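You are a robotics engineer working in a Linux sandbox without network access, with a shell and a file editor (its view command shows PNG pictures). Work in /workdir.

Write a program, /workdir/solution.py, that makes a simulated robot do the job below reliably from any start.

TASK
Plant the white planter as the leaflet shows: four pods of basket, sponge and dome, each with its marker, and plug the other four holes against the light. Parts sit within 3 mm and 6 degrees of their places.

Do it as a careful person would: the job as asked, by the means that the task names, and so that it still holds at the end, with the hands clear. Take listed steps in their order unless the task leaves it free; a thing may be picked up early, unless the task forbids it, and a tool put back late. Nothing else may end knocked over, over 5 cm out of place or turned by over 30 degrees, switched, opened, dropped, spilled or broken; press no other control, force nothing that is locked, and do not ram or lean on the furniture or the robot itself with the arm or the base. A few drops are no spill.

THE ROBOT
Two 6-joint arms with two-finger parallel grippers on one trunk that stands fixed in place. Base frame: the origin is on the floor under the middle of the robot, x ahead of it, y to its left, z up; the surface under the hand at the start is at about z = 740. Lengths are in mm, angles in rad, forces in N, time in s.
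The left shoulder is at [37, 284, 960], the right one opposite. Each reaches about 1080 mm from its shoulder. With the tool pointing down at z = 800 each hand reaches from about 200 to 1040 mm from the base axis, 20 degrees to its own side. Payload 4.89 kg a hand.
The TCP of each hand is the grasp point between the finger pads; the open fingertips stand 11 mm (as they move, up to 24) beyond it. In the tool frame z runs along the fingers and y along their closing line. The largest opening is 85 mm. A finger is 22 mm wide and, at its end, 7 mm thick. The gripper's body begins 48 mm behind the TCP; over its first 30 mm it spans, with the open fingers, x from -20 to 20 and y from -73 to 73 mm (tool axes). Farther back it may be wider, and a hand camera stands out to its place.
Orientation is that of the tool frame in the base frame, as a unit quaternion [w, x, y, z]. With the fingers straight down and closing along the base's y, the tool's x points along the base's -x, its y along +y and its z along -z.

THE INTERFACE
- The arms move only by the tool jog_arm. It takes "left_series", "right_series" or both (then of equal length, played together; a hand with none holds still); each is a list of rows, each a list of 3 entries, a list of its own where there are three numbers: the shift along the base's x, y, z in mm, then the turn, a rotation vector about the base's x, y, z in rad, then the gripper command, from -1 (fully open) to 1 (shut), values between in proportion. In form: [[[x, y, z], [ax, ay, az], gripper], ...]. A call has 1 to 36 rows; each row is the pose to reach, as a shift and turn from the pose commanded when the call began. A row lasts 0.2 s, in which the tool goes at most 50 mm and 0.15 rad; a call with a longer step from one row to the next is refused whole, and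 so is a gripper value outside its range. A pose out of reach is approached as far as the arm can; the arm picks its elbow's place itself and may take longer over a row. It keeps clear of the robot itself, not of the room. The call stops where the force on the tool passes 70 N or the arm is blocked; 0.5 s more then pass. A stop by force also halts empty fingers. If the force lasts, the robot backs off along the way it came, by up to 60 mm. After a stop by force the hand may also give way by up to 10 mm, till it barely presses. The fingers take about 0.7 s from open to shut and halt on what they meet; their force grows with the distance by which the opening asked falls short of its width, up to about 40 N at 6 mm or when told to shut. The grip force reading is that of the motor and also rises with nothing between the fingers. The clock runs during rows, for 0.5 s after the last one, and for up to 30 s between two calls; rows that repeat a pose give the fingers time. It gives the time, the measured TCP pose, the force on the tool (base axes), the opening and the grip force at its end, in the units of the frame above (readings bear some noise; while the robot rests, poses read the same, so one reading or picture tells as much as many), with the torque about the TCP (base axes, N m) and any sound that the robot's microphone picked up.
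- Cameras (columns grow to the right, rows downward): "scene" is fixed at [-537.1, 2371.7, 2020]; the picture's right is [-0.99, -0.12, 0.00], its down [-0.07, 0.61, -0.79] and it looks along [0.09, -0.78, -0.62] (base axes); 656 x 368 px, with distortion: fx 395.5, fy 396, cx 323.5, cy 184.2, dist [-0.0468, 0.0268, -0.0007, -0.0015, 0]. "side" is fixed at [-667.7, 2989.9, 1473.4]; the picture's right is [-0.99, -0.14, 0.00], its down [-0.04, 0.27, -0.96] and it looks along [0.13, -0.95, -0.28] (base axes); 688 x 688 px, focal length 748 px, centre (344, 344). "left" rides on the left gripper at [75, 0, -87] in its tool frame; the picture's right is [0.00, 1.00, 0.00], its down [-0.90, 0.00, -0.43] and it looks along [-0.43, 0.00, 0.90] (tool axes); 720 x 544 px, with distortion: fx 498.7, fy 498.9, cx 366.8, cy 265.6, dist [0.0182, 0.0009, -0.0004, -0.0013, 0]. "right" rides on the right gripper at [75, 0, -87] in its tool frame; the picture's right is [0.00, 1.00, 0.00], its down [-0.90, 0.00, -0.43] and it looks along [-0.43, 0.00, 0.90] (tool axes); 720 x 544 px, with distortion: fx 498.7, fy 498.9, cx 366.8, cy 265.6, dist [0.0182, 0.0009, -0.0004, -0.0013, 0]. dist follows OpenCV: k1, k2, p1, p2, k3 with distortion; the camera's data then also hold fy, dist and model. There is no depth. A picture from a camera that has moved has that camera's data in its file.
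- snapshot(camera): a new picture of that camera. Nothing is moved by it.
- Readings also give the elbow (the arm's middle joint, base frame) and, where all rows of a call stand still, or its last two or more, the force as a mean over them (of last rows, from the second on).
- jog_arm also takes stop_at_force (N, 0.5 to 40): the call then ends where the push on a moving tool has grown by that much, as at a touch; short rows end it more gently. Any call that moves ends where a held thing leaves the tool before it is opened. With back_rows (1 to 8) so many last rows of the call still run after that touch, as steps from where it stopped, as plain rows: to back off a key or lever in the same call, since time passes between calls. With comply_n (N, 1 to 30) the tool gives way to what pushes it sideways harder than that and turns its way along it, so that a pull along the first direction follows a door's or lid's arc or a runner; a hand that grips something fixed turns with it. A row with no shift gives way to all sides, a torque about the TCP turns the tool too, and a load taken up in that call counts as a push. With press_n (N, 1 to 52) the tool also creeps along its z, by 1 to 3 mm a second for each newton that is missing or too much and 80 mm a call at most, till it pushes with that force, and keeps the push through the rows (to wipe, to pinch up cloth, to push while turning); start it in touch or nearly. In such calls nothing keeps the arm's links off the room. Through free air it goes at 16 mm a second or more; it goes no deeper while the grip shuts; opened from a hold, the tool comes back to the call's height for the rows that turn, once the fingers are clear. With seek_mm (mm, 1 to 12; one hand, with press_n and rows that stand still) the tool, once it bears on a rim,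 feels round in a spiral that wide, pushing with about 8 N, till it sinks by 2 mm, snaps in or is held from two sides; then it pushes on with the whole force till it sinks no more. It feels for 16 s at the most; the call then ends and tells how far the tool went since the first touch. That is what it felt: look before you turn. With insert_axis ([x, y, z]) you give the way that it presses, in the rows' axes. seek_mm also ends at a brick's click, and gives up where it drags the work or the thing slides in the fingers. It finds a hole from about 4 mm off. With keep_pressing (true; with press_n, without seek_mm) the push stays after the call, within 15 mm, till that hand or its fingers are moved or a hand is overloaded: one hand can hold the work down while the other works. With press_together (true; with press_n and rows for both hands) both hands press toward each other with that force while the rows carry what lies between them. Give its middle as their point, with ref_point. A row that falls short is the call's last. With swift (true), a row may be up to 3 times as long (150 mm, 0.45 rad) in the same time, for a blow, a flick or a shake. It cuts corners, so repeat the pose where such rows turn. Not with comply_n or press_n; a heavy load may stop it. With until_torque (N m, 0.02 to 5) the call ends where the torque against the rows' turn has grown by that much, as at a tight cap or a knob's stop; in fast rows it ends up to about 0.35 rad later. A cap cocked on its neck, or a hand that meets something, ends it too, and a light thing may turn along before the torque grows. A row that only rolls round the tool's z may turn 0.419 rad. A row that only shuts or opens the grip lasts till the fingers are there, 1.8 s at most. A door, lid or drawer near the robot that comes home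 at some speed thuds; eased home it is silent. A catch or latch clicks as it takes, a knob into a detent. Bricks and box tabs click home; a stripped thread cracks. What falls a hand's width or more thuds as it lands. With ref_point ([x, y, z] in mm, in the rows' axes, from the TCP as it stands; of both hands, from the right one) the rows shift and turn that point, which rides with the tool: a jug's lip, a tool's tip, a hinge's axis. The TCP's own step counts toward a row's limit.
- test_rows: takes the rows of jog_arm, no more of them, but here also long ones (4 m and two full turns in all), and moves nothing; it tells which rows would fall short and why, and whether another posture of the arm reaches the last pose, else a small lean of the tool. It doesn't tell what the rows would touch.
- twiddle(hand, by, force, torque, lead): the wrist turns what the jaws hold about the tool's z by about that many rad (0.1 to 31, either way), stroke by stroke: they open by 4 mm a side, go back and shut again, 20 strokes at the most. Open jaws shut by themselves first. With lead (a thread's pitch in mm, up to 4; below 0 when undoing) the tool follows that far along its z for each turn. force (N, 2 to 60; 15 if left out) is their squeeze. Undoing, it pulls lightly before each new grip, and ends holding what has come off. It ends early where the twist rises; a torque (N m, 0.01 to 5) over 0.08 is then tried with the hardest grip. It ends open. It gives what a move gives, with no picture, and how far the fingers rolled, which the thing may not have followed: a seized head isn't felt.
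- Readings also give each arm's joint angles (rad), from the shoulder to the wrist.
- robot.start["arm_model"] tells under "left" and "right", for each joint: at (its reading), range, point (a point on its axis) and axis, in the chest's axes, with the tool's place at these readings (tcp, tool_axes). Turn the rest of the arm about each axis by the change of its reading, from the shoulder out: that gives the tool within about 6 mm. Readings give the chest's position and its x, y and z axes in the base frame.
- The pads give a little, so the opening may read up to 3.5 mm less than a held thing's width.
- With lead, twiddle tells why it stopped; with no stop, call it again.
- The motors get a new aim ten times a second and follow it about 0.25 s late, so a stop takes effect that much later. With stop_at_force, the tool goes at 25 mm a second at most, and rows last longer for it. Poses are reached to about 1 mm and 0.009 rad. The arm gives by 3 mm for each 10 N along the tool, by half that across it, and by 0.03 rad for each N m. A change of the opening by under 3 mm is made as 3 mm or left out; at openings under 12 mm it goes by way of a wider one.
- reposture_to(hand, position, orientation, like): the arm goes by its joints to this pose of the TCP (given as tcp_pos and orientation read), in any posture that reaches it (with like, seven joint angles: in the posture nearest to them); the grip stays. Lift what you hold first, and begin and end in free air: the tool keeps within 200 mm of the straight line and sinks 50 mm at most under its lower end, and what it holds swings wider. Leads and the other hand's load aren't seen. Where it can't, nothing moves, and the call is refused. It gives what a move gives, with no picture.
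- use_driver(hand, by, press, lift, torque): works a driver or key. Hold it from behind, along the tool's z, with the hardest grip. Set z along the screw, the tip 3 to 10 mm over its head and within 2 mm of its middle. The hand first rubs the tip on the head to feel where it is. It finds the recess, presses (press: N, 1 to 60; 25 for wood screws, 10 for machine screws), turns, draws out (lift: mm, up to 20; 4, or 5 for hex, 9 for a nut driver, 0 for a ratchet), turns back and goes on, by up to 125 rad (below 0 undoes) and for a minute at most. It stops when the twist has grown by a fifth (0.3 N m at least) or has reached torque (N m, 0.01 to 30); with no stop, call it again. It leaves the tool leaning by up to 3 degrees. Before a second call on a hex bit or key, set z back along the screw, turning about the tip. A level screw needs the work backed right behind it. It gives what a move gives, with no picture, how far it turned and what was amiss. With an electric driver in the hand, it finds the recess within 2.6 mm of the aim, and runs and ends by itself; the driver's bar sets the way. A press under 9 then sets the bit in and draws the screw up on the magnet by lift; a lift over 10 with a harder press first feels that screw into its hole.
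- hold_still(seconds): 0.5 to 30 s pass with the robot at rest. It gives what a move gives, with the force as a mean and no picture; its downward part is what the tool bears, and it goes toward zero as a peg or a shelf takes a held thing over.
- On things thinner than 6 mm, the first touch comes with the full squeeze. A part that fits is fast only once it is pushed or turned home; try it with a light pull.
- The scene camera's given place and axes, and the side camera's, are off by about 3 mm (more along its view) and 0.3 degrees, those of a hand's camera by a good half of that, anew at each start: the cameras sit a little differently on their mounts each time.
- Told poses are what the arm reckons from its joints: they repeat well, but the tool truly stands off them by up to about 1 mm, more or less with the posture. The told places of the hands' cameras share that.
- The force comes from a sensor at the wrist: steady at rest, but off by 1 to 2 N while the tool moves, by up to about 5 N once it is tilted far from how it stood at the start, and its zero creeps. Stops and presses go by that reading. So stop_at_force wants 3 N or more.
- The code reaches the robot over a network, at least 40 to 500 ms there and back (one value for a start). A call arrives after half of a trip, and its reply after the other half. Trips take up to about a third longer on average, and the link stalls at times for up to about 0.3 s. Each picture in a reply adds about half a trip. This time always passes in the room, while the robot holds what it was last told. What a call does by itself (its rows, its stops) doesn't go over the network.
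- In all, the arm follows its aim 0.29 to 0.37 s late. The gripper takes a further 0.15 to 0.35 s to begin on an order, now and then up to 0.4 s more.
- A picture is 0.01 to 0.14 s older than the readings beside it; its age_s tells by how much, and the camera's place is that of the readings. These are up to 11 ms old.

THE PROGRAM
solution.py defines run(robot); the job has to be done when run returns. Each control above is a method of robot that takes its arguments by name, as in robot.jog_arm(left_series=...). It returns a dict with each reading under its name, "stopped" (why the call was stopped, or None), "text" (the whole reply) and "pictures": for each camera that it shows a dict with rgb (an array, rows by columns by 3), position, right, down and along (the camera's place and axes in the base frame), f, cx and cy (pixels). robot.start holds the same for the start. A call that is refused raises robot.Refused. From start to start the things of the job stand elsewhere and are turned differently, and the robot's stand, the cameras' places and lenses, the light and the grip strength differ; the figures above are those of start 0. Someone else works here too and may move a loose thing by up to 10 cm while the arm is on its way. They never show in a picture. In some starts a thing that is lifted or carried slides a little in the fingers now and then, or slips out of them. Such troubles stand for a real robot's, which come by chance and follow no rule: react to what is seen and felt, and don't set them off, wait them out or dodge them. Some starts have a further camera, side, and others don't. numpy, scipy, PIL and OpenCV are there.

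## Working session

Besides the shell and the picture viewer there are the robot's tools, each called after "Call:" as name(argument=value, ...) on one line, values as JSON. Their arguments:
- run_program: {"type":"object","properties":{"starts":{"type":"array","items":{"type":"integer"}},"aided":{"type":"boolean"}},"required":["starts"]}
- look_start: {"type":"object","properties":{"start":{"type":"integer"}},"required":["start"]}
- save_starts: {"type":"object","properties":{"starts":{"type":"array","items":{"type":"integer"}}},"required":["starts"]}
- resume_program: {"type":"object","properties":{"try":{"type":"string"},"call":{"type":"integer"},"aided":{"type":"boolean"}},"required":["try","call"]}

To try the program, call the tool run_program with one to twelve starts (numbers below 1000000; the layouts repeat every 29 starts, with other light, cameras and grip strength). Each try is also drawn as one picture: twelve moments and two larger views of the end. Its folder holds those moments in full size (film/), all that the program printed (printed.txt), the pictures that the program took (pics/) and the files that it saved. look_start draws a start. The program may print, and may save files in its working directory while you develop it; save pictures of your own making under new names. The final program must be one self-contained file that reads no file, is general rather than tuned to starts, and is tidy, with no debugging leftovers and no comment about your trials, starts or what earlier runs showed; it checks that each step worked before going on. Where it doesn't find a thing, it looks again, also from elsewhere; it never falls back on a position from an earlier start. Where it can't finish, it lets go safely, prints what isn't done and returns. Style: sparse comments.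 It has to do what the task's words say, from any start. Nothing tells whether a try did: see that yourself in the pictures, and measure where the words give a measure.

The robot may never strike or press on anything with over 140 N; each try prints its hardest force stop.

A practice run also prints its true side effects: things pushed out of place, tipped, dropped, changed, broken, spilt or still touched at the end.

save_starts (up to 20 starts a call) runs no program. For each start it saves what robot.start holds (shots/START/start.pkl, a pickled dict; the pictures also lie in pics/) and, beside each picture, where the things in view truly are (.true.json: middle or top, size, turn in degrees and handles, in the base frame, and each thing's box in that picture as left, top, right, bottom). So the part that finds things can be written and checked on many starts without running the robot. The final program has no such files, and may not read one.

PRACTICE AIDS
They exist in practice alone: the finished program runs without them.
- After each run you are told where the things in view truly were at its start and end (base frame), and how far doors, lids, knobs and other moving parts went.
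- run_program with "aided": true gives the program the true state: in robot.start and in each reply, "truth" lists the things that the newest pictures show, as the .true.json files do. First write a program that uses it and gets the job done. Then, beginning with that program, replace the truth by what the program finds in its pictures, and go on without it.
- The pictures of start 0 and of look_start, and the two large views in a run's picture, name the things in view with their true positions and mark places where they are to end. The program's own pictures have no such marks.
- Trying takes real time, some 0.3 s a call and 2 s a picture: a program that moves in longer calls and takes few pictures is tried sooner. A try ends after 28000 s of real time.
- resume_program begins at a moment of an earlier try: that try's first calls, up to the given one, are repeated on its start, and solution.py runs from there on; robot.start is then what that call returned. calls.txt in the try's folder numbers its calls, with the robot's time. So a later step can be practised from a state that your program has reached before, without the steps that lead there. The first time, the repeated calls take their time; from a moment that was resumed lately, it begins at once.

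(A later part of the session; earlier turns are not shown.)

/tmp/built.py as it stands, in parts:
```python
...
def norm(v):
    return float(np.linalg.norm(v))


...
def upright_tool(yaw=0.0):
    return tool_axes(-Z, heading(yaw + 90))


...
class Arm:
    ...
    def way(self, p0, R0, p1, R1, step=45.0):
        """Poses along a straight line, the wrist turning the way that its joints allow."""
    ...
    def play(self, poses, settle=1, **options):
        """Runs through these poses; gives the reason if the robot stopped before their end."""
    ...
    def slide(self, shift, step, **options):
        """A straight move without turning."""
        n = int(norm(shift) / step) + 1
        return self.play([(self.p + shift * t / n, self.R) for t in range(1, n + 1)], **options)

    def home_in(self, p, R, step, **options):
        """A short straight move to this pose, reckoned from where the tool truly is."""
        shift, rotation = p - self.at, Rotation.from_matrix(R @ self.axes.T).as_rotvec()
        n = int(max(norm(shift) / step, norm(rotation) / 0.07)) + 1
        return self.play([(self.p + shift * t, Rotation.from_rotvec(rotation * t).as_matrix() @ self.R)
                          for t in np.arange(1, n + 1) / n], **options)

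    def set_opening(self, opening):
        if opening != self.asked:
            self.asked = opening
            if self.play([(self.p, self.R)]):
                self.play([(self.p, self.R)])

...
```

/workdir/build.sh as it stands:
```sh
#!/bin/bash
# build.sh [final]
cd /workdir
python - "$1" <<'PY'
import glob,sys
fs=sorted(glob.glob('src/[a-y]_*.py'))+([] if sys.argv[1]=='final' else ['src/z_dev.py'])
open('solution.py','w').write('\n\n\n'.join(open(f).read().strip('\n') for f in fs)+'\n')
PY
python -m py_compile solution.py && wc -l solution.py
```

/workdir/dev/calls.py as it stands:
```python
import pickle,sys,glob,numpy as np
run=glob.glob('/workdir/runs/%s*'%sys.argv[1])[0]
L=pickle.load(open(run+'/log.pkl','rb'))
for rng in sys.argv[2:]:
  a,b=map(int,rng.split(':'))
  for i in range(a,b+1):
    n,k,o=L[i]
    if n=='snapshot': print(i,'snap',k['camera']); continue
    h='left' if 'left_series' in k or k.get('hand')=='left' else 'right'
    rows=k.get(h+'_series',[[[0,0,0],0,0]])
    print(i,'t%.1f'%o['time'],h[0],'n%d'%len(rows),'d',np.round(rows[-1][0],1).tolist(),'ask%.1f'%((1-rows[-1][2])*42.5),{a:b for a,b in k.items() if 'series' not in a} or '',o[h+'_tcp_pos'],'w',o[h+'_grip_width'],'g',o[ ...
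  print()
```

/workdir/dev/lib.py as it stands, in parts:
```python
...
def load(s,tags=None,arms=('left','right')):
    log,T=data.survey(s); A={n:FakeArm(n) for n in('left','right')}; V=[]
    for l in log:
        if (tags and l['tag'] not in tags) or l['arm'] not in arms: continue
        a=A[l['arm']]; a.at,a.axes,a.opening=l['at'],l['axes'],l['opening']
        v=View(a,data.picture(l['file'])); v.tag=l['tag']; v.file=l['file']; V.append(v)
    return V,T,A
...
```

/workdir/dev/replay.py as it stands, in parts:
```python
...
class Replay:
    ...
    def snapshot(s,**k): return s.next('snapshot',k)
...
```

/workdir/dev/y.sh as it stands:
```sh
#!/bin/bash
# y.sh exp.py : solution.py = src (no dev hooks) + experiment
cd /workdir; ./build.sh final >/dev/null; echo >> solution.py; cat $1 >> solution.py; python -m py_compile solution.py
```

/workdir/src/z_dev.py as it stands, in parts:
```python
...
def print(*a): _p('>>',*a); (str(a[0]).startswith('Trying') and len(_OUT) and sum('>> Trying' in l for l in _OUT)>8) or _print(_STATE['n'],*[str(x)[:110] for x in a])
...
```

```bash
cd /workdir; for s in 146 142; do echo == $s; awk '/dome/{print;n=0;next} /<<<</{print;next} {n++; if(n<4)print}' runs/032_start$s/out.txt | cut -c1-200 | head -40; done
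```

```text
== 146
dome [ 479. -260.  765.]
0 33.2/3.7 33.2/3.6 33.2/4.2 33.2/3.7
1 35.6/1.9S 31.9/0.1 31.9/0.1 31.9/1.4 31.9/0.7 31.9/0.4 31.9/0.6 31.9/0.3 31.9/0.4 row 31.9/0.4 31.9/1.0 <<<<
2 31.7/1.6 31.7/0.9 31.7/0.6 31.7/1.3 31.7/0.9 31.7/1.0 31.7/1.1 31.7/1.5 31.7/0.0 row 31.7/1.1 31.7/1.5 <<<<
3 31.7/0.1 31.7/0.8 31.7/0.5 31.7/0.7 31.7/0.2 31.7/0.9 31.7/0.5 31.7/1.1 31.7/0.8 row 31.7/1.1 31.7/0.4 <<<<
4 31.9/0.2 31.9/0.7 31.9/0.7 31.9/0.2
5 31.7/0.7 31.7/1.0 31.7/1.1 31.7/1.1 31.7/1.1 31.7/1.0 31.7/1.2 31.7/1.3 31.7/1.1 row 31.7/1.2 31.7/1.3 <<<<
6 31.7/0.7 31.7/1.0 31.9/0.7 31.7/0.6 31.7/0.6 31.9/1.0 31.7/0.4 31.7/0.6 31.9/0.2 row 31.7/1.3 31.7/0.2 <<<<
7 31.9/0.2 31.9/0.7 31.9/0.2 31.9/0.2
8 31.7/0.9 31.7/0.6 31.7/1.2 31.7/0.6 31.7/1.0 31.7/0.8 31.7/1.2 31.7/1.5 31.7/0.7 row 31.7/1.0 31.7/1.2 <<<<
9 31.9/1.3 31.7/0.5 31.7/1.0 31.7/0.9 31.7/0.3 31.7/0.1 31.7/0.6 31.7/1.1 31.7/0.8 row 31.7/0.1 31.7/0.5 <<<<
11 31.7/1.0 31.7/1.4 31.7/0.6 31.7/0.8 31.7/1.7 31.7/1.6 31.7/0.8 31.7/1.2 31.7/1.4 row 31.7/0.8 31.7/1.9 <<<<
12 31.7/0.7 31.7/0.6 31.7/0.4 31.9/0.9 31.7/0.8 31.9/0.9 31.7/0.6 31.7/0.9 31.9/0.8 row 31.7/0.1 31.7/1.0 <<<<
14 31.7/0.9 31.7/1.1 31.7/1.3 31.7/1.3 31.7/0.6 31.7/1.1 31.7/1.3 31.7/1.6 31.7/1.2 row 31.7/1.0 31.7/1.3 <<<<
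15 31.7/0.4 31.7/0.8 31.7/1.1 31.7/0.5 31.7/0.2 31.7/0.6 31.7/1.2 31.7/0.5 31.7/0.5 row 31.7/0.5 31.7/0.6 <<<<
17 31.7/0.9 31.7/0.9 31.7/1.2 31.7/1.6 31.7/0.7 31.7/1.3 31.7/1.3 31.7/1.3 31.7/0.1 row 31.7/1.2 31.7/0.7 <<<<
18 31.7/0.1 31.7/0.6 31.7/0.5 31.7/0.3 31.9/0.2 31.7/0.5 31.7/0.0 31.7/0.7 31.7/0.2 row 31.7/0.3 31.7/0.5 <<<<
20 31.7/0.8 31.7/0.7 31.7/1.2 31.7/1.0 31.7/1.1 31.7/1.4 31.7/1.5 31.7/0.9 31.7/1.6 row 31.7/0.8 31.7/1.4 <<<<
21 31.7/0.4 31.9/0.5 31.7/0.0 31.7/0.5 31.7/0.5 31.9/0.5 31.7/0.7 31.7/0.0 31.7/0.2 row 31.7/0.4 31.7/0.2 <<<<
23 31.7/1.0 31.7/1.2 31.7/1.0 31.7/1.0 31.7/0.8 31.7/1.5 31.7/0.8 31.7/0.2 31.7/1.2 row 31.7/0.7 31.7/0.7 <<<<
24 31.7/0.3 31.7/0.6 31.7/0.8 31.7/0.4 31.7/0.6 31.7/0.5 31.7/0.7 31.7/0.5 31.7/0.8 row 31.7/0.4 31.7/0.6 <<<<
26 31.7/1.0 31.7/0.8 31.7/1.2 31.7/1.9 31.7/1.2 31.7/1.9 31.7/0.7 31.7/0.9 31.7/1.3 row 31.7/1.7 31.7/0.9 <<<<
27 31.7/0.3 31.7/0.6 31.7/1.0 31.7/0.4 31.7/0.7 31.7/0.7 31.7/1.3 31.7/0.6 31.7/0.0 row 31.7/0.1 31.7/0.5 <<<<
29 31.7/1.6 31.7/1.0 31.7/1.4 31.7/0.8 31.7/1.5 31.7/0.9 31.7/0.9 31.7/0.7 31.7/1.2 row 31.7/1.4 31.7/0.6 <<<<
30 31.7/0.8 31.7/0.4 31.7/0.5 31.7/1.2 31.7/1.1 31.7/0.5 31.7/0.6 31.7/0.3 31.7/0.3 row 31.7/0.3 31.7/0.6 <<<<
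32 31.7/0.8 31.7/0.9 31.7/1.6 31.7/1.5 31.7/0.9 31.7/0.2 31.7/0.8 31.7/1.3 31.7/1.4 row 31.7/1.2 31.7/1.1 <<<<
33 31.7/0.5 31.7/0.8 31.7/0.1 31.7/0.5 31.7/0.4 31.7/0.1 31.7/0.1 31.7/0.6 31.7/0.7 row 31.7/0.7 31.7/0.7 <<<<
35 31.7/1.2 31.7/1.3 31.7/1.5 31.7/1.1 31.7/0.9 31.7/0.8 31.7/1.4 31.7/1.4 31.7/0.8 row 31.7/1.1 31.7/0.9 <<<<
36 31.7/0.5 31.7/0.7 31.7/0.8 31.7/0.2 31.7/0.8 31.7/0.2 31.7/0.6 31.7/0.3 31.7/1.0 row 31.7/0.8 31.7/0.7 <<<<
38 31.7/1.3 31.7/1.2 31.7/0.5 31.7/1.1 31.7/0.8 31.7/0.4 31.7/0.9 31.7/1.0 31.7/1.4 row 31.7/0.9 31.7/0.7 <<<<
39 31.7/0.4 31.7/0.8 31.7/0.6 31.7/0.3 31.7/0.9 31.7/0.5 31.7/0.3 31.7/1.0 31.7/0.6 row 31.7/0.6 31.7/0.5 <<<<
dome [ 551. -233.  765.]
0 32.8/3.9 32.8/4.6 32.8/4.1 32.8/4.0
1 33.7/0.1! 31.7/0.2 31.7/0.1 31.7/0.0 31.7/0.1 31.7/0.2 31.7/0.1 31.7/0.0 31.7/0.0 row 31.7/0.0S 31.7/0.1 <<<<
== 142
dome [ 507. -165.  756.]
0 32.3/4.2 32.3/4.5 32.3/4.4 32.3/5.1
1 32.7/3.9 32.7/3.5 32.7/3.4 32.7/3.2
2 32.3/3.8 32.3/4.2 32.3/4.1 32.3/4.1
19 31.9/1.9S 31.9/1.4 31.9/2.1 31.9/1.8 31.9/2.4 31.9/1.8 31.9/2.2 31.9/2.0 31.9/2.1 row 31.9/1.9 31.9/1.9 <<<<
21 34.6/0.7S! 31.5/0.0 31.5/0.0 31.5/0.1 31.5/0.1 31.5/0.1 31.5/0.0 31.5/0.1 31.5/0.1 row 31.5/0.0 31.5/0.1 <<<<
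dome [ 600. -235.  765.]
0 33.1/3.8 33.1/3.5 33.1/2.7 33.1/2.8
1 32.7/4.6 32.7/4.3 32.7/4.0 32.7/4.3
2 32.7/4.5 32.7/4.4 32.7/3.9 32.7/4.0
3 30.8/0.0S! 31.2/1.2 31.2/1.0 31.2/0.7 31.2/0.8 31.2/0.8 31.2/0.7 31.2/1.0 31.2/0.3 row 31.2/1.3 31.2/0.5 <<<<
dome [ 686. -261.  765.]
0 33.1/3.5 33.1/3.2 33.1/3.4 33.1/3.6
1 40.3/0.2! 30.8/0.0 30.8/0.1 30.8/0.0 30.8/0.1 30.8/0.0 30.8/0.1 30.8/0.1 30.8/0.0 row 30.8/0.1S 30.8/0.1 <<<<
```

```bash
cd /workdir/dev; cat > e_d4.py <<'E'
def run(robot):
    arm=Arm(robot,'right'); rng=np.random.default_rng(1)
    arm.play(arm.way(arm.p,arm.R,np.array([560,-280,1100.]),upright_tool()))
    T=robot.snapshot(camera='right')['truth']; T=T['things'] if isinstance(T,dict) else T
    out=[]; last={'crack':0,'t':0,'dt':0}; f=robot.jog_arm
    class R:
        Refused=robot.Refused
        def jog_arm(s,**k):
            o=f(**k); last['crack']+='crack' in o['text']; last['dt']=o['time']-last['t']; last['t']=o['time']; return o
    arm.robot=R()
    D=[t for t in T if t['name']=='pod dome' and t['tilt']<2]
    try:
      for k,t in enumerate(D):
        c=np.array(t['centre']); last['crack']=0
        arm.play(arm.way(arm.p,arm.R,c+80*Z,upright_tool()),settle=2); out.append('dome %s'%c); bad=0
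        for gap,n in((33.2,8),(32.8,30),(32.4,14)):
            arm.home_in(c+(23.4+20)*Z,upright_tool(),8)
            for ask in gap+np.array([0,-.15,.15,-.3,.3,-.4,.4,0]):
                arm.set_opening(85.); arm.set_opening(float(ask))
                if abs(arm.opening-gap)<.21: break
            out.append('gap %.1f ask %.2f'%(arm.opening,arm.asked)); w0=arm.opening
            for i in range(n):
                R0=upright_tool(rng.uniform(-20,20)); e=np.r_[rng.normal(size=2)*.6,0]
                arm.home_in(c+e+(23.4+15)*Z,R0,8); w1=arm.opening
                s=arm.home_in(c+e+(23.4-5.0)*Z,R0,2,stop_at_force=8)
                o='%.1f>%.1f/%.1f F%.1f dt%.1f%s'%(w1,arm.opening,arm.squeeze,arm.force[2],last['dt'],'S' if s else '')
                ev=abs(arm.opening-w0-.4)>1.1 or last['crack']
                p=arm.p; s=arm.play([(p+d*Z,arm.R) for d in (2,6,12,20,12,6,2,0.5)])
                o+=' up%.1f/%.1f%s%s'%(arm.opening,arm.squeeze,'S' if s else '','!'*last['crack']); out.append(o+' <<<<'*bool(ev))
                a=arm.asked; arm.set_opening(42.); arm.home_in(c+(23.4+20)*Z,upright_tool(),8); c=c+e*[0,1,0]*.8; arm.set_opening(a)
                if ev or last['crack']: bad=1; break
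            if bad: break
        arm.slide(60*Z,20)
    finally: open('out.txt','w').write('\n'.join(out)+'\n')
E
./y.sh dev/e_d4.py
```

```text
(no output)
```

Call:
run_program(starts=[146,142,140], aided=true)

```text
start 146: the program ran to its end; ended at 902 s after 458 calls; force stops 0; side effects: none; picture: runs/033_start146/film.png
truly, at the start (base frame, mm): white planter middle [546.0, 10.0, 787.0], turned -81.0 degrees; pod basket middle [359.0, 188.0, 755.0], turned -42.0 degrees; sown peat sponge middle [449.0, 360.0, 768.0], turned -55.0 degrees; basil marker middle [404.0, -398.0, 794.0], turned -91.0 degrees; pod basket middle [473.0, 251.0, 773.0], turned -90.0 degrees; sown peat sponge middle [488.0, 382.0, 750.0], turned -157.0 degrees; pod dome middle [479.0, -260.0, 765.0], turned -91.0 degrees; hole plug middle [477.0, -333.0, 759.0], turned -66.0 degrees; dill marker middle [475.0, -400.0, 794.0], turned -91.0 degrees; pod basket middle [545.0, 251.0, 773.0], turned -90.0 degrees; sown peat sponge middle [545.0, 326.0, 768.0], turned -90.0 degrees; pod dome middle [551.0, -233.0, 765.0], turned -69.0 degrees; hole plug middle [549.0, -334.0, 759.0], turned -41.0 degrees; thyme marker middle [547.0, -401.0, 794.0], turned -91.0 degrees; pod basket middle [617.0, 251.0, 773.0], turned -90.0 degrees; sown peat sponge middle [617.0, 326.0, 768.0], turned -90.0 degrees
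truly, at the end (base frame, mm): white planter middle [546.0, 10.0, 787.0], turned -81.0 degrees; pod basket middle [359.0, 188.0, 755.0], turned -42.0 degrees; sown peat sponge middle [449.0, 360.0, 768.0], turned -55.0 degrees; basil marker middle [404.0, -398.0, 794.0], turned -91.0 degrees; pod basket middle [473.0, 251.0, 773.0], turned -90.0 degrees; sown peat sponge middle [488.0, 382.0, 750.0], turned -157.0 degrees; pod dome middle [476.0, -260.0, 765.0], turned -103.0 degrees; hole plug middle [477.0, -333.0, 759.0], turned -66.0 degrees; dill marker middle [476.0, -400.0, 794.0], turned -91.0 degrees; pod basket middle [545.0, 251.0, 773.0], turned -90.0 degrees; sown peat sponge middle [545.0, 326.0, 768.0], turned -90.0 degrees; pod dome middle [552.0, -242.0, 765.0], turned -73.0 degrees; hole plug middle [549.0, -334.0, 759.0], turned -41.0 degrees; thyme marker middle [547.0, -401.0, 794.0], turned -91.0 degrees; pod basket middle [617.0, 251.0, 773.0], turned -90.0 degrees; sown peat sponge middle [617.0, 326.0, 768.0], turned -90.0 degrees

start 142: the program ran to its end; ended at 1793 s after 922 calls; force stops 0; side effects: pl dome broken; picture: runs/033_start142/film.png
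truly, at the start (base frame, mm): white planter middle [702.0, 11.0, 787.0], turned -79.0 degrees; pod basket middle [496.0, 188.0, 755.0], turned 167.0 degrees; sown peat sponge middle [489.0, 349.0, 750.0], turned -92.0 degrees; pod dome middle [507.0, -165.0, 756.0], turned -108.0 degrees; hole plug middle [543.0, -335.0, 759.0], turned -90.0 degrees; pod basket middle [623.0, 251.0, 773.0], turned -90.0 degrees; sown peat sponge middle [603.0, 386.0, 750.0], turned 180.0 degrees; pod dome middle [600.0, -235.0, 765.0], turned -113.0 degrees; hole plug middle [615.0, -334.0, 759.0], turned -65.0 degrees; dill marker middle [615.0, -401.0, 794.0], turned -90.0 degrees; pod basket middle [695.0, 251.0, 773.0], turned -90.0 degrees; sown peat sponge middle [695.0, 326.0, 768.0], turned -90.0 degrees; pod dome middle [686.0, -261.0, 765.0], turned -90.0 degrees; hole plug middle [687.0, -334.0, 759.0], turned -40.0 degrees; thyme marker middle [687.0, -401.0, 794.0], turned -90.0 degrees; pod basket middle [767.0, 251.0, 773.0], turned -90.0 degrees
truly, at the end (base frame, mm): white planter middle [702.0, 11.0, 787.0], turned -79.0 degrees; pod basket middle [496.0, 188.0, 755.0], turned 167.0 degrees; sown peat sponge middle [489.0, 349.0, 750.0], turned -92.0 degrees; pod dome middle [506.0, -169.0, 756.0], turned -117.0 degrees; pod basket middle [623.0, 251.0, 773.0], turned -90.0 degrees; sown peat sponge middle [603.0, 386.0, 750.0], turned 180.0 degrees; pod dome middle [540.0, -278.0, 765.0], turned -115.0 degrees; hole plug middle [615.0, -334.0, 759.0], turned -65.0 degrees; pod basket middle [695.0, 251.0, 773.0], turned -90.0 degrees; sown peat sponge middle [695.0, 326.0, 768.0], turned -90.0 degrees; pod dome middle [684.0, -265.0, 765.0], turned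 -94.0 degrees; hole plug middle [687.0, -334.0, 759.0], turned -40.0 degrees; thyme marker middle [687.0, -401.0, 794.0], turned -90.0 degrees; pod basket middle [767.0, 251.0, 773.0], turned -90.0 degrees; sown peat sponge middle [767.0, 326.0, 768.0], turned -90.0 degrees; pod dome middle [756.0, -232.0, 765.0], turned -66.0 degrees

start 140: the program ran to its end; ended at 1049 s after 482 calls; force stops 0; side effects: pl dome on the floor; pl dome broken; picture: runs/033_start140/film.png
truly, at the start (base frame, mm): white planter middle [697.0, 3.0, 787.0], turned -90.0 degrees; pod basket middle [570.0, 275.0, 773.0], turned 108.0 degrees; sown peat sponge middle [621.0, 360.0, 768.0], turned -48.0 degrees; pod dome middle [561.0, -221.0, 765.0], turned -17.0 degrees; hole plug middle [546.0, -324.0, 755.0], turned -8.0 degrees; basil marker middle [598.0, -385.0, 794.0], turned -91.0 degrees; pod basket middle [673.0, 251.0, 773.0], turned -90.0 degrees; sown peat sponge middle [673.0, 326.0, 768.0], turned -90.0 degrees; pod dome middle [668.0, -192.0, 759.0], turned 77.0 degrees; hole plug middle [658.0, -282.0, 759.0], turned -179.0 degrees; dill marker middle [670.0, -387.0, 794.0], turned -91.0 degrees; pod basket middle [762.0, 217.0, 773.0], turned 61.0 degrees; sown peat sponge middle [727.0, 297.0, 768.0], turned -122.0 degrees; pod dome middle [745.0, -248.0, 765.0], turned -91.0 degrees; hole plug middle [743.0, -321.0, 759.0], turned -41.0 degrees; thyme marker middle [742.0, -388.0, 794.0], turned -91.0 degrees
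truly, at the end (base frame, mm): white planter middle [697.0, 3.0, 787.0], turned -90.0 degrees; pod basket middle [570.0, 275.0, 773.0], turned 108.0 degrees; sown peat sponge middle [621.0, 360.0, 768.0], turned -48.0 degrees; pod dome middle [484.0, -449.0, 17.0], turned -155.0 degrees; hole plug middle [546.0, -324.0, 755.0], turned -8.0 degrees; basil marker middle [598.0, -385.0, 794.0], turned -91.0 degrees; pod basket middle [673.0, 251.0, 773.0], turned -90.0 degrees; sown peat sponge middle [673.0, 326.0, 768.0], turned -90.0 degrees; pod dome middle [668.0, -192.0, 759.0], turned 77.0 degrees; hole plug middle [658.0, -282.0, 759.0], turned -179.0 degrees; dill marker middle [670.0, -387.0, 794.0], turned -91.0 degrees; pod basket middle [762.0, 217.0, 773.0], turned 61.0 degrees; sown peat sponge middle [727.0, 297.0, 768.0], turned -122.0 degrees; pod dome middle [745.0, -246.0, 765.0], turned -72.0 degrees; hole plug middle [743.0, -321.0, 759.0], turned -41.0 degrees; thyme marker middle [742.0, -388.0, 794.0], turned -91.0 degrees
```

```bash
cd /workdir; cat > dev/s4.py <<'E'
import sys,glob,re,numpy as np
for f in sorted(glob.glob('/workdir/runs/%s*/out.txt'%sys.argv[1])):
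    print('==',f.split('/')[-2]); rows=[]; head=''
    def flush():
        if rows:
            by={}
            for r in rows: by.setdefault(r[0],[]).append(r)
            print('  ',head,' ; '.join('w%.1f n%d g %s up %s'%(w,len(q),np.percentile([r[2] for r in q],[0,50,100]).round(1),np.percentile([r[3] for r in q],[0,50,100]).round(1)) for w,q in by.items()))
        rows.clear()
    for l in open(f):
        m=re.match(r'([\d.]+)>([\d.]+)/([\d.]+).* up[\d.]+/([\d.]+)',l)
        if m:
            rows.append([float(x) for x in m.groups()])
            if '<<' in l or 'S' in l or '!' in l: print('     #%d'%len(rows),l.strip())
        else:
            flush(); head=l.strip()
            if l.startswith('dome'): print(l.strip())
    flush()
E
python dev/s4.py 033
```

```text
== 033_start140
dome [ 561. -221.  765.]
   gap 33.5 ask 33.20 w33.5 n1 g [0.5 0.5 0.5] up [0.3 0.3 0.3] ; w32.8 n1 g [1.3 1.3 1.3] up [1.1 1.1 1.1] ; w33.2 n6 g [0.  0.  0.1] up [0.  0.  0.1]
   gap 32.8 ask 32.40 w32.8 n30 g [0.  0.1 0.2] up [0.  0.  0.2]
   gap 32.5 ask 32.40 w32.5 n14 g [0.  0.  0.2] up [0.  0.1 0.2]
dome [ 745. -248.  765.]
   gap 33.2 ask 33.35 w33.2 n2 g [1.3 1.4 1.4] up [0.9 1.  1.2] ; w33.5 n4 g [0.1 0.4 0.8] up [0.  0.1 0.4] ; w34.0 n1 g [0.3 0.3 0.3] up [0.3 0.3 0.3] ; w32.8 n1 g [0.5 0.5 0.5] up [0.8 0.8 0.8]
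     #10 33.2>33.2/9.7 F0.4 dt4.1 up32.8/0.1S!
   gap 32.5 ask 32.80 w32.5 n3 g [1.1 1.2 1.3] up [1.1 1.1 1.3] ; w32.8 n3 g [0.9 1.3 1.6] up [0.8 1.1 1.4] ; w33.2 n4 g [0.7 1.  9.7] up [0.1 0.8 1. ]
== 033_start142
dome [ 507. -165.  756.]
   gap 33.1 ask 33.05 w33.1 n5 g [0.  0.5 0.9] up [0.  0.5 1.2] ; w32.7 n3 g [0.9 1.1 1.2] up [1.1 1.4 1.7]
   gap 32.7 ask 32.95 w32.7 n9 g [0.6 0.9 1.6] up [0.7 0.8 1.6] ; w33.1 n17 g [0.  0.3 1.3] up [0.  0.6 1.2] ; w33.4 n3 g [0.1 0.7 0.9] up [0.  0.1 0.6] ; w32.3 n1 g [1.6 1.6 1.6] up [1. 1. 1.]
     #1 32.3>32.7/7.3 F0.4 dt4.1 up32.7/0.1S
     #4 32.7>42.2/0.1 F-0.6 dt3.6 up31.9/0.0! <<<<
   gap 32.3 ask 32.25 w32.3 n2 g [1.2 4.2 7.3] up [0.1 0.5 0.9] ; w31.9 n1 g [1.5 1.5 1.5] up [1.4 1.4 1.4] ; w32.7 n1 g [0.1 0.1 0.1] up [0. 0. 0.]
dome [ 600. -235.  765.]
   gap 33.4 ask 33.20 w33.4 n8 g [0.  0.1 0.1] up [0.  0.1 0.1]
   gap 32.7 ask 32.80 w32.7 n30 g [0.  0.  0.2] up [0.  0.  0.2]
   gap 32.3 ask 32.25 w32.3 n14 g [0.  0.  0.2] up [0.  0.1 0.2]
dome [ 686. -261.  765.]
   gap 33.4 ask 33.20 w33.4 n3 g [0.1 0.7 0.9] up [0.1 0.2 0.8] ; w32.7 n2 g [0.6 0.8 0.9] up [1. 1. 1.] ; w33.1 n3 g [0.  0.  0.3] up [0.  0.1 0.1]
   gap 32.7 ask 32.80 w33.1 n20 g [0.  0.4 2.7] up [0.  0.4 2.4] ; w32.3 n4 g [0.7 1.3 1.9] up [1.  1.4 1.7] ; w32.7 n6 g [0.4 1.  1.1] up [0.3 0.8 1.5]
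   gap 32.3 ask 32.25 w32.3 n7 g [0.1 0.9 1.4] up [0.1 0.7 1. ] ; w32.7 n3 g [0.  0.  0.9] up [0.  0.1 0.7] ; w31.9 n3 g [0.8 0.9 1.1] up [0.9 1.  1.2] ; w31.5 n1 g [1.7 1.7 1.7] up [1.3 1.3 1.3]
== 033_start146
dome [ 479. -260.  765.]
   gap 33.2 ask 33.20 w33.2 n4 g [0.3 0.8 1. ] up [0.4 0.8 0.9] ; w33.7 n3 g [0.1 0.3 0.3] up [0.1 0.3 0.6] ; w32.8 n1 g [0.4 0.4 0.4] up [0.4 0.4 0.4]
     #9 33.2>36.1/0.1 F0.5 dt3.8 up32.8/0.0 <<<<
   gap 32.8 ask 32.80 w33.2 n7 g [0.1 0.3 0.5] up [0.  0.1 0.5] ; w32.3 n2 g [1.3 1.5 1.6] up [0.9 1.2 1.6]
dome [ 551. -233.  765.]
   gap 32.8 ask 33.20 w32.8 n2 g [1.1 1.2 1.2] up [0.7 0.7 0.7] ; w33.2 n3 g [0.  0.2 1.1] up [0.1 0.3 0.6] ; w33.7 n3 g [0.1 0.2 0.9] up [0.  0.1 0.9]
   gap 32.8 ask 33.10 w32.8 n9 g [0.4 1.1 2.1] up [0.7 1.2 1.6] ; w33.2 n19 g [0.  0.3 1.4] up [0.  0.1 1.1] ; w33.7 n2 g [0.3 0.3 0.3] up [0.3 0.4 0.5]
   gap 32.3 ask 32.25 w32.3 n3 g [0.6 0.7 0.8] up [0.  0.3 2. ] ; w32.8 n7 g [0.  0.3 1.2] up [0.  0.3 0.8] ; w31.9 n4 g [0.9 1.2 1.7] up [0.8 1.3 1.4]
```

```bash
cd /workdir; sed -n 1,7p runs/033_start140/out.txt; grep -A4 "dome \[ 600" runs/033_start142/out.txt; cat runs/033*/out.txt | grep -o "dt[0-9.]*" | sort | uniq -c | tr '\n' ' '; grep -B1 "dt3.[5-9]\|dt4" runs/033*/out.txt | cut -c17-; ls runs/033_start140 runs/033_start140/film; sed -n 1,30p runs/033_start140/calls.txt | tr '\n' ';'
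```

```text
dome [ 561. -221.  765.]
gap 33.5 ask 33.20
33.5>34.0/0.5 F1.7 dt3.4 up34.0/0.3
32.8>33.5/1.3 F2.3 dt3.4 up33.5/1.1
33.2>33.2/0.0 F0.5 dt3.4 up33.2/0.0
33.2>33.2/0.0 F0.0 dt3.1 up33.2/0.0
33.2>33.2/0.1 F0.5 dt3.4 up33.2/0.1
dome [ 600. -235.  765.]
gap 33.4 ask 33.20
33.4>33.4/0.1 F0.1 dt2.9 up33.4/0.1
33.4>33.4/0.1 F0.8 dt3.0 up33.4/0.1
33.4>33.4/0.1 F0.5 dt2.9 up33.4/0.0
     65 dt2.9      20 dt3.0     110 dt3.1      36 dt3.2      26 dt3.3      20 dt3.4       1 dt3.6       1 dt3.7       2 dt3.8       1 dt3.9       2 dt4.1       1 dt4.2 0/out.txt-33.2>33.2/0.7 F0.9 dt3.1 up33.2/0.6
0/out.txt:33.2>33.2/9.7 F0.4 dt4.1 up32.8/0.1S!

2/out.txt-gap 32.3 ask 32.25
2/out.txt:32.3>32.7/7.3 F0.4 dt4.1 up32.7/0.1S

2/out.txt-31.9>32.7/1.5 F1.9 dt3.0 up32.7/1.4
2/out.txt:32.7>42.2/0.1 F-0.6 dt3.6 up31.9/0.0! <<<<

2/out.txt-33.1>33.1/0.0 F-0.1 dt3.1 up33.1/0.0
2/out.txt:33.1>33.1/2.7 F0.8 dt3.9 up33.1/1.9

2/out.txt-33.1>33.1/0.0 F0.1 dt3.1 up33.1/0.1
2/out.txt:33.1>33.1/2.4 F1.2 dt3.8 up33.1/2.4

2/out.txt-32.7>33.4/1.1 F2.2 dt3.1 up33.4/1.5
2/out.txt:33.1>33.1/0.1 F-0.4 dt4.2 up33.1/0.1

6/out.txt-33.2>33.2/0.4 F0.3 dt3.1 up33.2/0.2
6/out.txt:33.2>36.1/0.1 F0.5 dt3.8 up32.8/0.0 <<<<

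6/out.txt-gap 32.3 ask 32.25
6/out.txt:32.3>32.3/0.8 F0.7 dt3.7 up32.8/2.0
runs/033_start140:
calls.txt
film
film.png
out.txt
pics
printed.txt
solution.py

runs/033_start140/film:
00_0s.png
01_38s.png
02_76s.png
03_115s.png
04_165s.png
05_234s.png
06_362s.png
07_503s.png
08_658s.png
09_770s.png
10_902s.png
11_1049s.png
1 1.4 s jog_arm;2 1.7 s snapshot;3 4.5 s jog_arm;4 6.7 s jog_arm;5 8.6 s jog_arm;6 10.8 s jog_arm;7 12.9 s jog_arm;8 14.9 s jog_arm;9 16.8 s jog_arm;10 18.8 s jog_arm;11 20.8 s jog_arm;12 22.9 s jog_arm;13 25.1 s jog_arm;14 27.4 s jog_arm;15 29.4 s jog_arm;16 31.5 s jog_arm;17 33.5 s jog_arm;18 35.5 s jog_arm;19 37.6 s jog_arm;20 38.9 s jog_arm;21 42.3 s jog_arm;22 45.0 s jog_arm;23 46.9 s jog_arm;24 48.8 s jog_arm;25 50.6 s jog_arm;26 52.7 s jog_arm;27 56.1 s jog_arm;28 58.9 s jog_arm;29 60.6 s jog_arm;30 62.8 s jog_arm;
```

```bash
cd /workdir/dev; cat > t49.py <<'E'
import glob,pickle,numpy as np,collections
rows=[]
for d in sorted(glob.glob('/workdir/runs/031*')):
    L=pickle.load(open(d+'/log.pkl','rb')); prev={}
    for i,(n,k,o) in enumerate(L):
        if n!='jog_arm': continue
        a='left' if 'left_series' in k else 'right'; S=k[a+'_series']; ask=42.5*(1-S[-1][2]); pa=prev.get(a,85); prev[a]=ask
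        if L[i-1][0]!='jog_arm': continue
        dt=o['time']-L[i-1][2]['time']
        rows.append((d[-3:],i,len(S),dt-.2*len(S),k.get('stop_at_force',0),round(pa,1),round(ask,1),L[i-1][2][a+'_grip_width'],o[a+'_grip_width'],o[a+'_gripper_force'],bool(o['stopped']),round(float(np.linalg.norm(S[-1][0])))))
for s in sorted({r[0] for r in rows}):
    q=[r for r in rows if r[0]==s]
    same=[r for r in q if abs(r[5]-r[6])<1 and not r[10] and r[11]<60]
    base=np.median([r[3] for r in same]); print(s,'base %.2f'%base,len(same),[(r[1],r[2],round(r[3]-base,1),r[4],r[6],r[7],r[8],r[9]) for r in same if r[3]-base>.45])
E
python t49.py
```

```text
140 base 1.00 140 []
141 base 0.70 140 [(296, 12, np.float64(0.6), 8, 32.4, 32.4, 32.8, 4.4)]
142 base 0.70 162 [(275, 11, np.float64(0.8), 8, 32.3, 32.3, 35.7, 0.1), (288, 12, np.float64(0.8), 8, 32.3, 32.3, 33.8, 1.8), (307, 12, np.float64(1.4), 8, 32.7, 32.7, 33.1, 1.6), (430, 11, np.float64(1.1), 8, 32.7, 32.7, 33.1, 1.7)]
143 base 0.80 125 []
144 base 0.90 139 []
145 base 0.80 136 []
146 base 0.70 82 [(218, 11, np.float64(0.9), 8, 32.3, 32.3, 42.5, 0.0), (229, 11, np.float64(1.0), 8, 32.3, 32.3, 32.8, 0.1), (261, 11, np.float64(1.0), 8, 32.3, 32.3, 35.2, 0.5)]
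147 base 0.80 131 []
```

```bash
cd /workdir; python - <<'E'
import cv2,glob,numpy as np
F=sorted(glob.glob('runs/033_start140/film/*.png'))
I=[cv2.imread(f) for f in F[:4]]; print(I[0].shape)
cv2.imwrite('pics/m.png',np.vstack([np.hstack([cv2.resize(i,None,fx=.8,fy=.8) for i in I[k:k+2]]) for k in(0,2)]))
E
```

```text
(400, 640, 3)
```

View /workdir/pics/m.png

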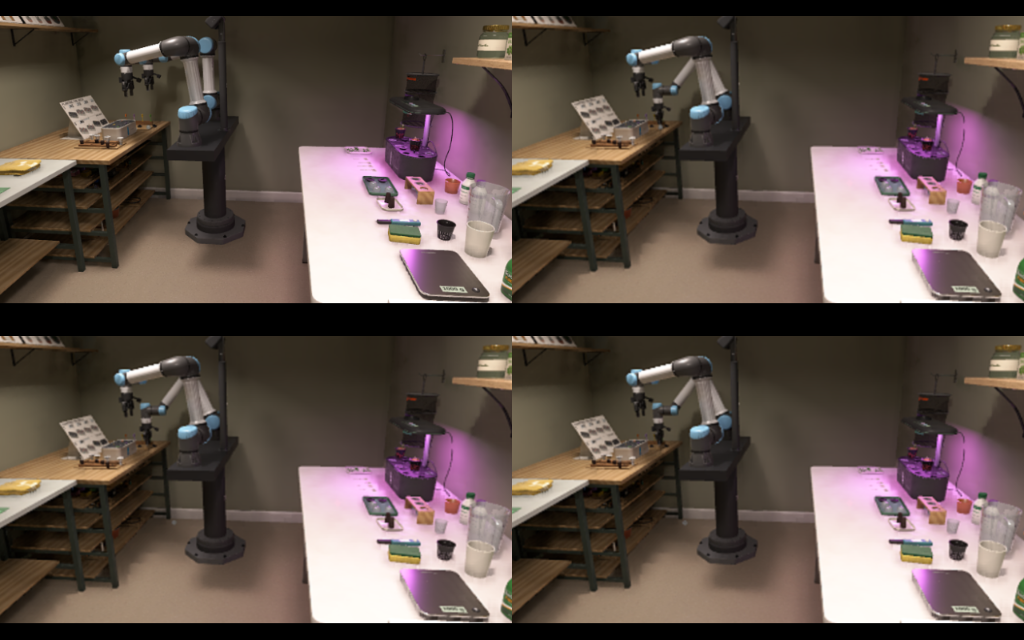

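```bash
cd /workdir/dev; for a in "031_start144 238:246" "031_start144 359:364" "031_start144 399:403" "031_start143 128:133" "031_start142 287:290" "031_start142 356:364"; do echo $a; python calls.py $a | grep -v snap | cut -c1-175; done
```

```text
031_start144 238:246
238 t559.1 r n11 d [-0.1, -0.1, -19.7] ask32.8 {'stop_at_force': 8} [489.9, -185.0, 774.2] w 33.2 g 0.6 F [0.0, -0.7, -0.3]  
239 t562.2 r n11 d [0.0, 0.0, 55.0] ask32.8  [490.3, -185.1, 829.0] w 33.2 g 0.8 F [0.8, -0.8, -0.3]  
240 t565.6 r n11 d [-40.0, -40.0, 34.1] ask32.8  [450.5, -225.3, 863.1] w 33.2 g 0.9 F [0.5, -0.5, 0.4]  
242 t570.1 r n15 d [115.5, 193.0, 26.1] ask32.8  [565.7, -31.8, 889.2] w 33.2 g 1.3 F [0.1, -0.6, 0.7]  
244 t572.6 r n6 d [-1.1, -0.6, -18.0] ask32.8 {'stop_at_force': 6} [564.9, -32.2, 871.4] w 33.2 g 0.9 F [-0.3, -0.8, 0.3]  
245 t575.1 r n8 d [-0.3, -0.2, -9.2] ask32.8 {'stop_at_force': 4} [564.8, -32.8, 862.3] w 33.2 g 0.3 F [-0.2, -1.2, 0.3]  
246 t576.8 r n2 d [0.0, 0.0, 0.0] ask43.2  [564.8, -32.8, 862.4] w 43.2 g 0.1 F [0.1, -0.9, 0.5]  

031_start144 359:364
360 t880.0 r n4 d [0.4, 0.1, -20.3] ask24.0  [522.3, -316.7, 804.9] w 24.4 g 0.0 F [0.4, -0.9, 0.8]  
361 t882.3 r n7 d [0.1, 0.3, -20.1] ask24.0 {'stop_at_force': 5} [522.3, -316.3, 784.9] w 24.4 g 0.1 F [0.3, -0.6, 0.5]  
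362 t884.2 r n2 d [0.0, 0.0, 0.0] ask0.0  [522.4, -316.3, 784.9] w 2.4 g 29.5 F [0.4, -0.5, 0.7]  
363 t887.4 r n11 d [0.0, 0.0, 55.0] ask0.0  [522.4, -316.4, 839.3] w 0.0 g 25.5 F [0.1, -1.1, -0.2] stopped in row 11 (right hand): the held thing left the tool; the commanded
364 t889.4 r n5 d [-35.0, 29.4, 102.6] ask85.0  [486.8, -287.2, 941.8] w 85.2 g 0.0 F [0.5, -1.1, -0.4]  

031_start144 399:403
399 t977.6 r n7 d [3.2, -0.9, -19.4] ask14.0 {'stop_at_force': 5} [662.3, -315.9, 786.2] w 14.4 g 0.0 F [1.0, -1.6, 0.5]  
400 t979.3 r n2 d [0.0, 0.0, 0.0] ask0.0  [662.2, -315.9, 786.2] w 2.4 g 28.5 F [1.0, -1.7, 0.6]  
401 t982.4 r n11 d [0.0, 0.0, 55.0] ask0.0  [661.9, -316.6, 841.4] w 2.4 g 29.3 F [0.5, -0.9, 0.0]  
402 t984.8 r n20 d [-40.0, 0.0, 30.9] ask0.0  [648.6, -316.5, 851.4] w 0.0 g 25.7 F [0.8, -1.5, -0.1] stopped in row 7 (right hand): the held thing left the tool; the commande
403 t987.0 r n5 d [-41.1, -15.1, 90.5] ask85.0  [607.2, -331.4, 942.2] w 84.8 g 0.1 F [0.1, -0.7, -0.4]  

031_start143 128:133
128 t285.0 l n4 d [0.1, 0.3, -20.4] ask38.5  [549.9, 226.0, 817.4] w 38.7 g 0.1 F [-0.4, -0.5, 0.1]  
129 t287.1 l n7 d [-0.0, 0.2, -20.0] ask38.5 {'stop_at_force': 5} [550.3, 226.9, 797.6] w 38.7 g 0.0 F [-0.7, -0.4, -0.2]  
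130 t288.6 l n2 d [0.0, 0.0, 0.0] ask20.0  [550.2, 227.0, 797.9] w 22.9 g 7.2 F [-0.9, 0.1, 0.9]  
131 t291.6 l n11 d [0.0, 0.0, 55.0] ask20.0  [549.8, 227.1, 852.6] w 22.9 g 6.3 F [-0.4, -0.3, -0.1]  
132 t293.4 l n6 d [0.0, -80.0, 22.3] ask20.0  [549.9, 146.5, 875.2] w 20.0 g 0.0 F [0.2, -0.3, 0.3] stopped in row 6 (left hand): the held thing left the tool; the commanded p
133 t295.3 l n5 d [-43.4, 15.6, 82.7] ask85.0  [506.3, 162.1, 957.6] w 85.3 g 0.1 F [0.2, 0.0, 0.2]  

031_start142 287:290
287 t620.8 r n4 d [-0.3, -0.2, -20.2] ask32.3  [687.0, -261.3, 803.6] w 32.3 g 0.1 F [-0.2, -0.2, 0.3]  
288 t624.7 r n12 d [-0.2, -0.4, -20.4] ask32.3 {'stop_at_force': 8} [686.2, -262.0, 782.9] w 33.8 g 1.8 F [-0.4, 0.0, -0.2]  
289 t627.6 r n11 d [0.0, 0.0, 55.0] ask32.3  [685.9, -261.9, 838.3] w 32.7 g 0.1 F [-0.1, 0.4, -0.1]   crack
290 t629.5 r n5 d [-45.4, 0.2, 103.7] ask85.0  [640.5, -261.8, 941.7] w 84.7 g 0.1 F [-0.5, 0.3, -0.5]  

031_start142 356:364
356 t771.2 l n11 d [0.2, -0.1, -19.6] ask32.3 {'stop_at_force': 8} [599.2, -234.9, 783.9] w 32.7 g 1.0 F [0.8, 0.3, 0.9]  
357 t774.1 l n11 d [0.0, 0.0, 55.0] ask32.3  [598.9, -234.8, 838.7] w 32.7 g 0.7 F [0.7, 0.1, -0.8]  
358 t776.2 l n6 d [-40.0, 40.0, 25.2] ask32.3  [559.5, -194.4, 863.9] w 32.7 g 0.7 F [0.9, 0.1, -0.2]  
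360 t780.7 l n18 d [90.0, 316.7, 26.0] ask32.3  [649.2, 121.7, 889.3] w 32.7 g 0.8 F [1.0, 0.2, 0.1]  
362 t782.8 l n6 d [-1.2, -0.0, -17.4] ask32.3 {'stop_at_force': 6} [648.1, 121.9, 872.4] w 32.7 g 0.7 F [0.9, 0.1, -0.1]  
363 t785.1 l n8 d [-0.1, -0.2, -9.5] ask32.3 {'stop_at_force': 4} [648.1, 122.1, 862.6] w 32.7 g 0.2 F [0.9, 0.6, -0.1]  
364 t786.6 l n2 d [0.0, 0.0, 0.0] ask42.7  [648.1, 122.1, 862.6] w 42.9 g 0.0 F [0.9, 0.6, 0.0]  
```

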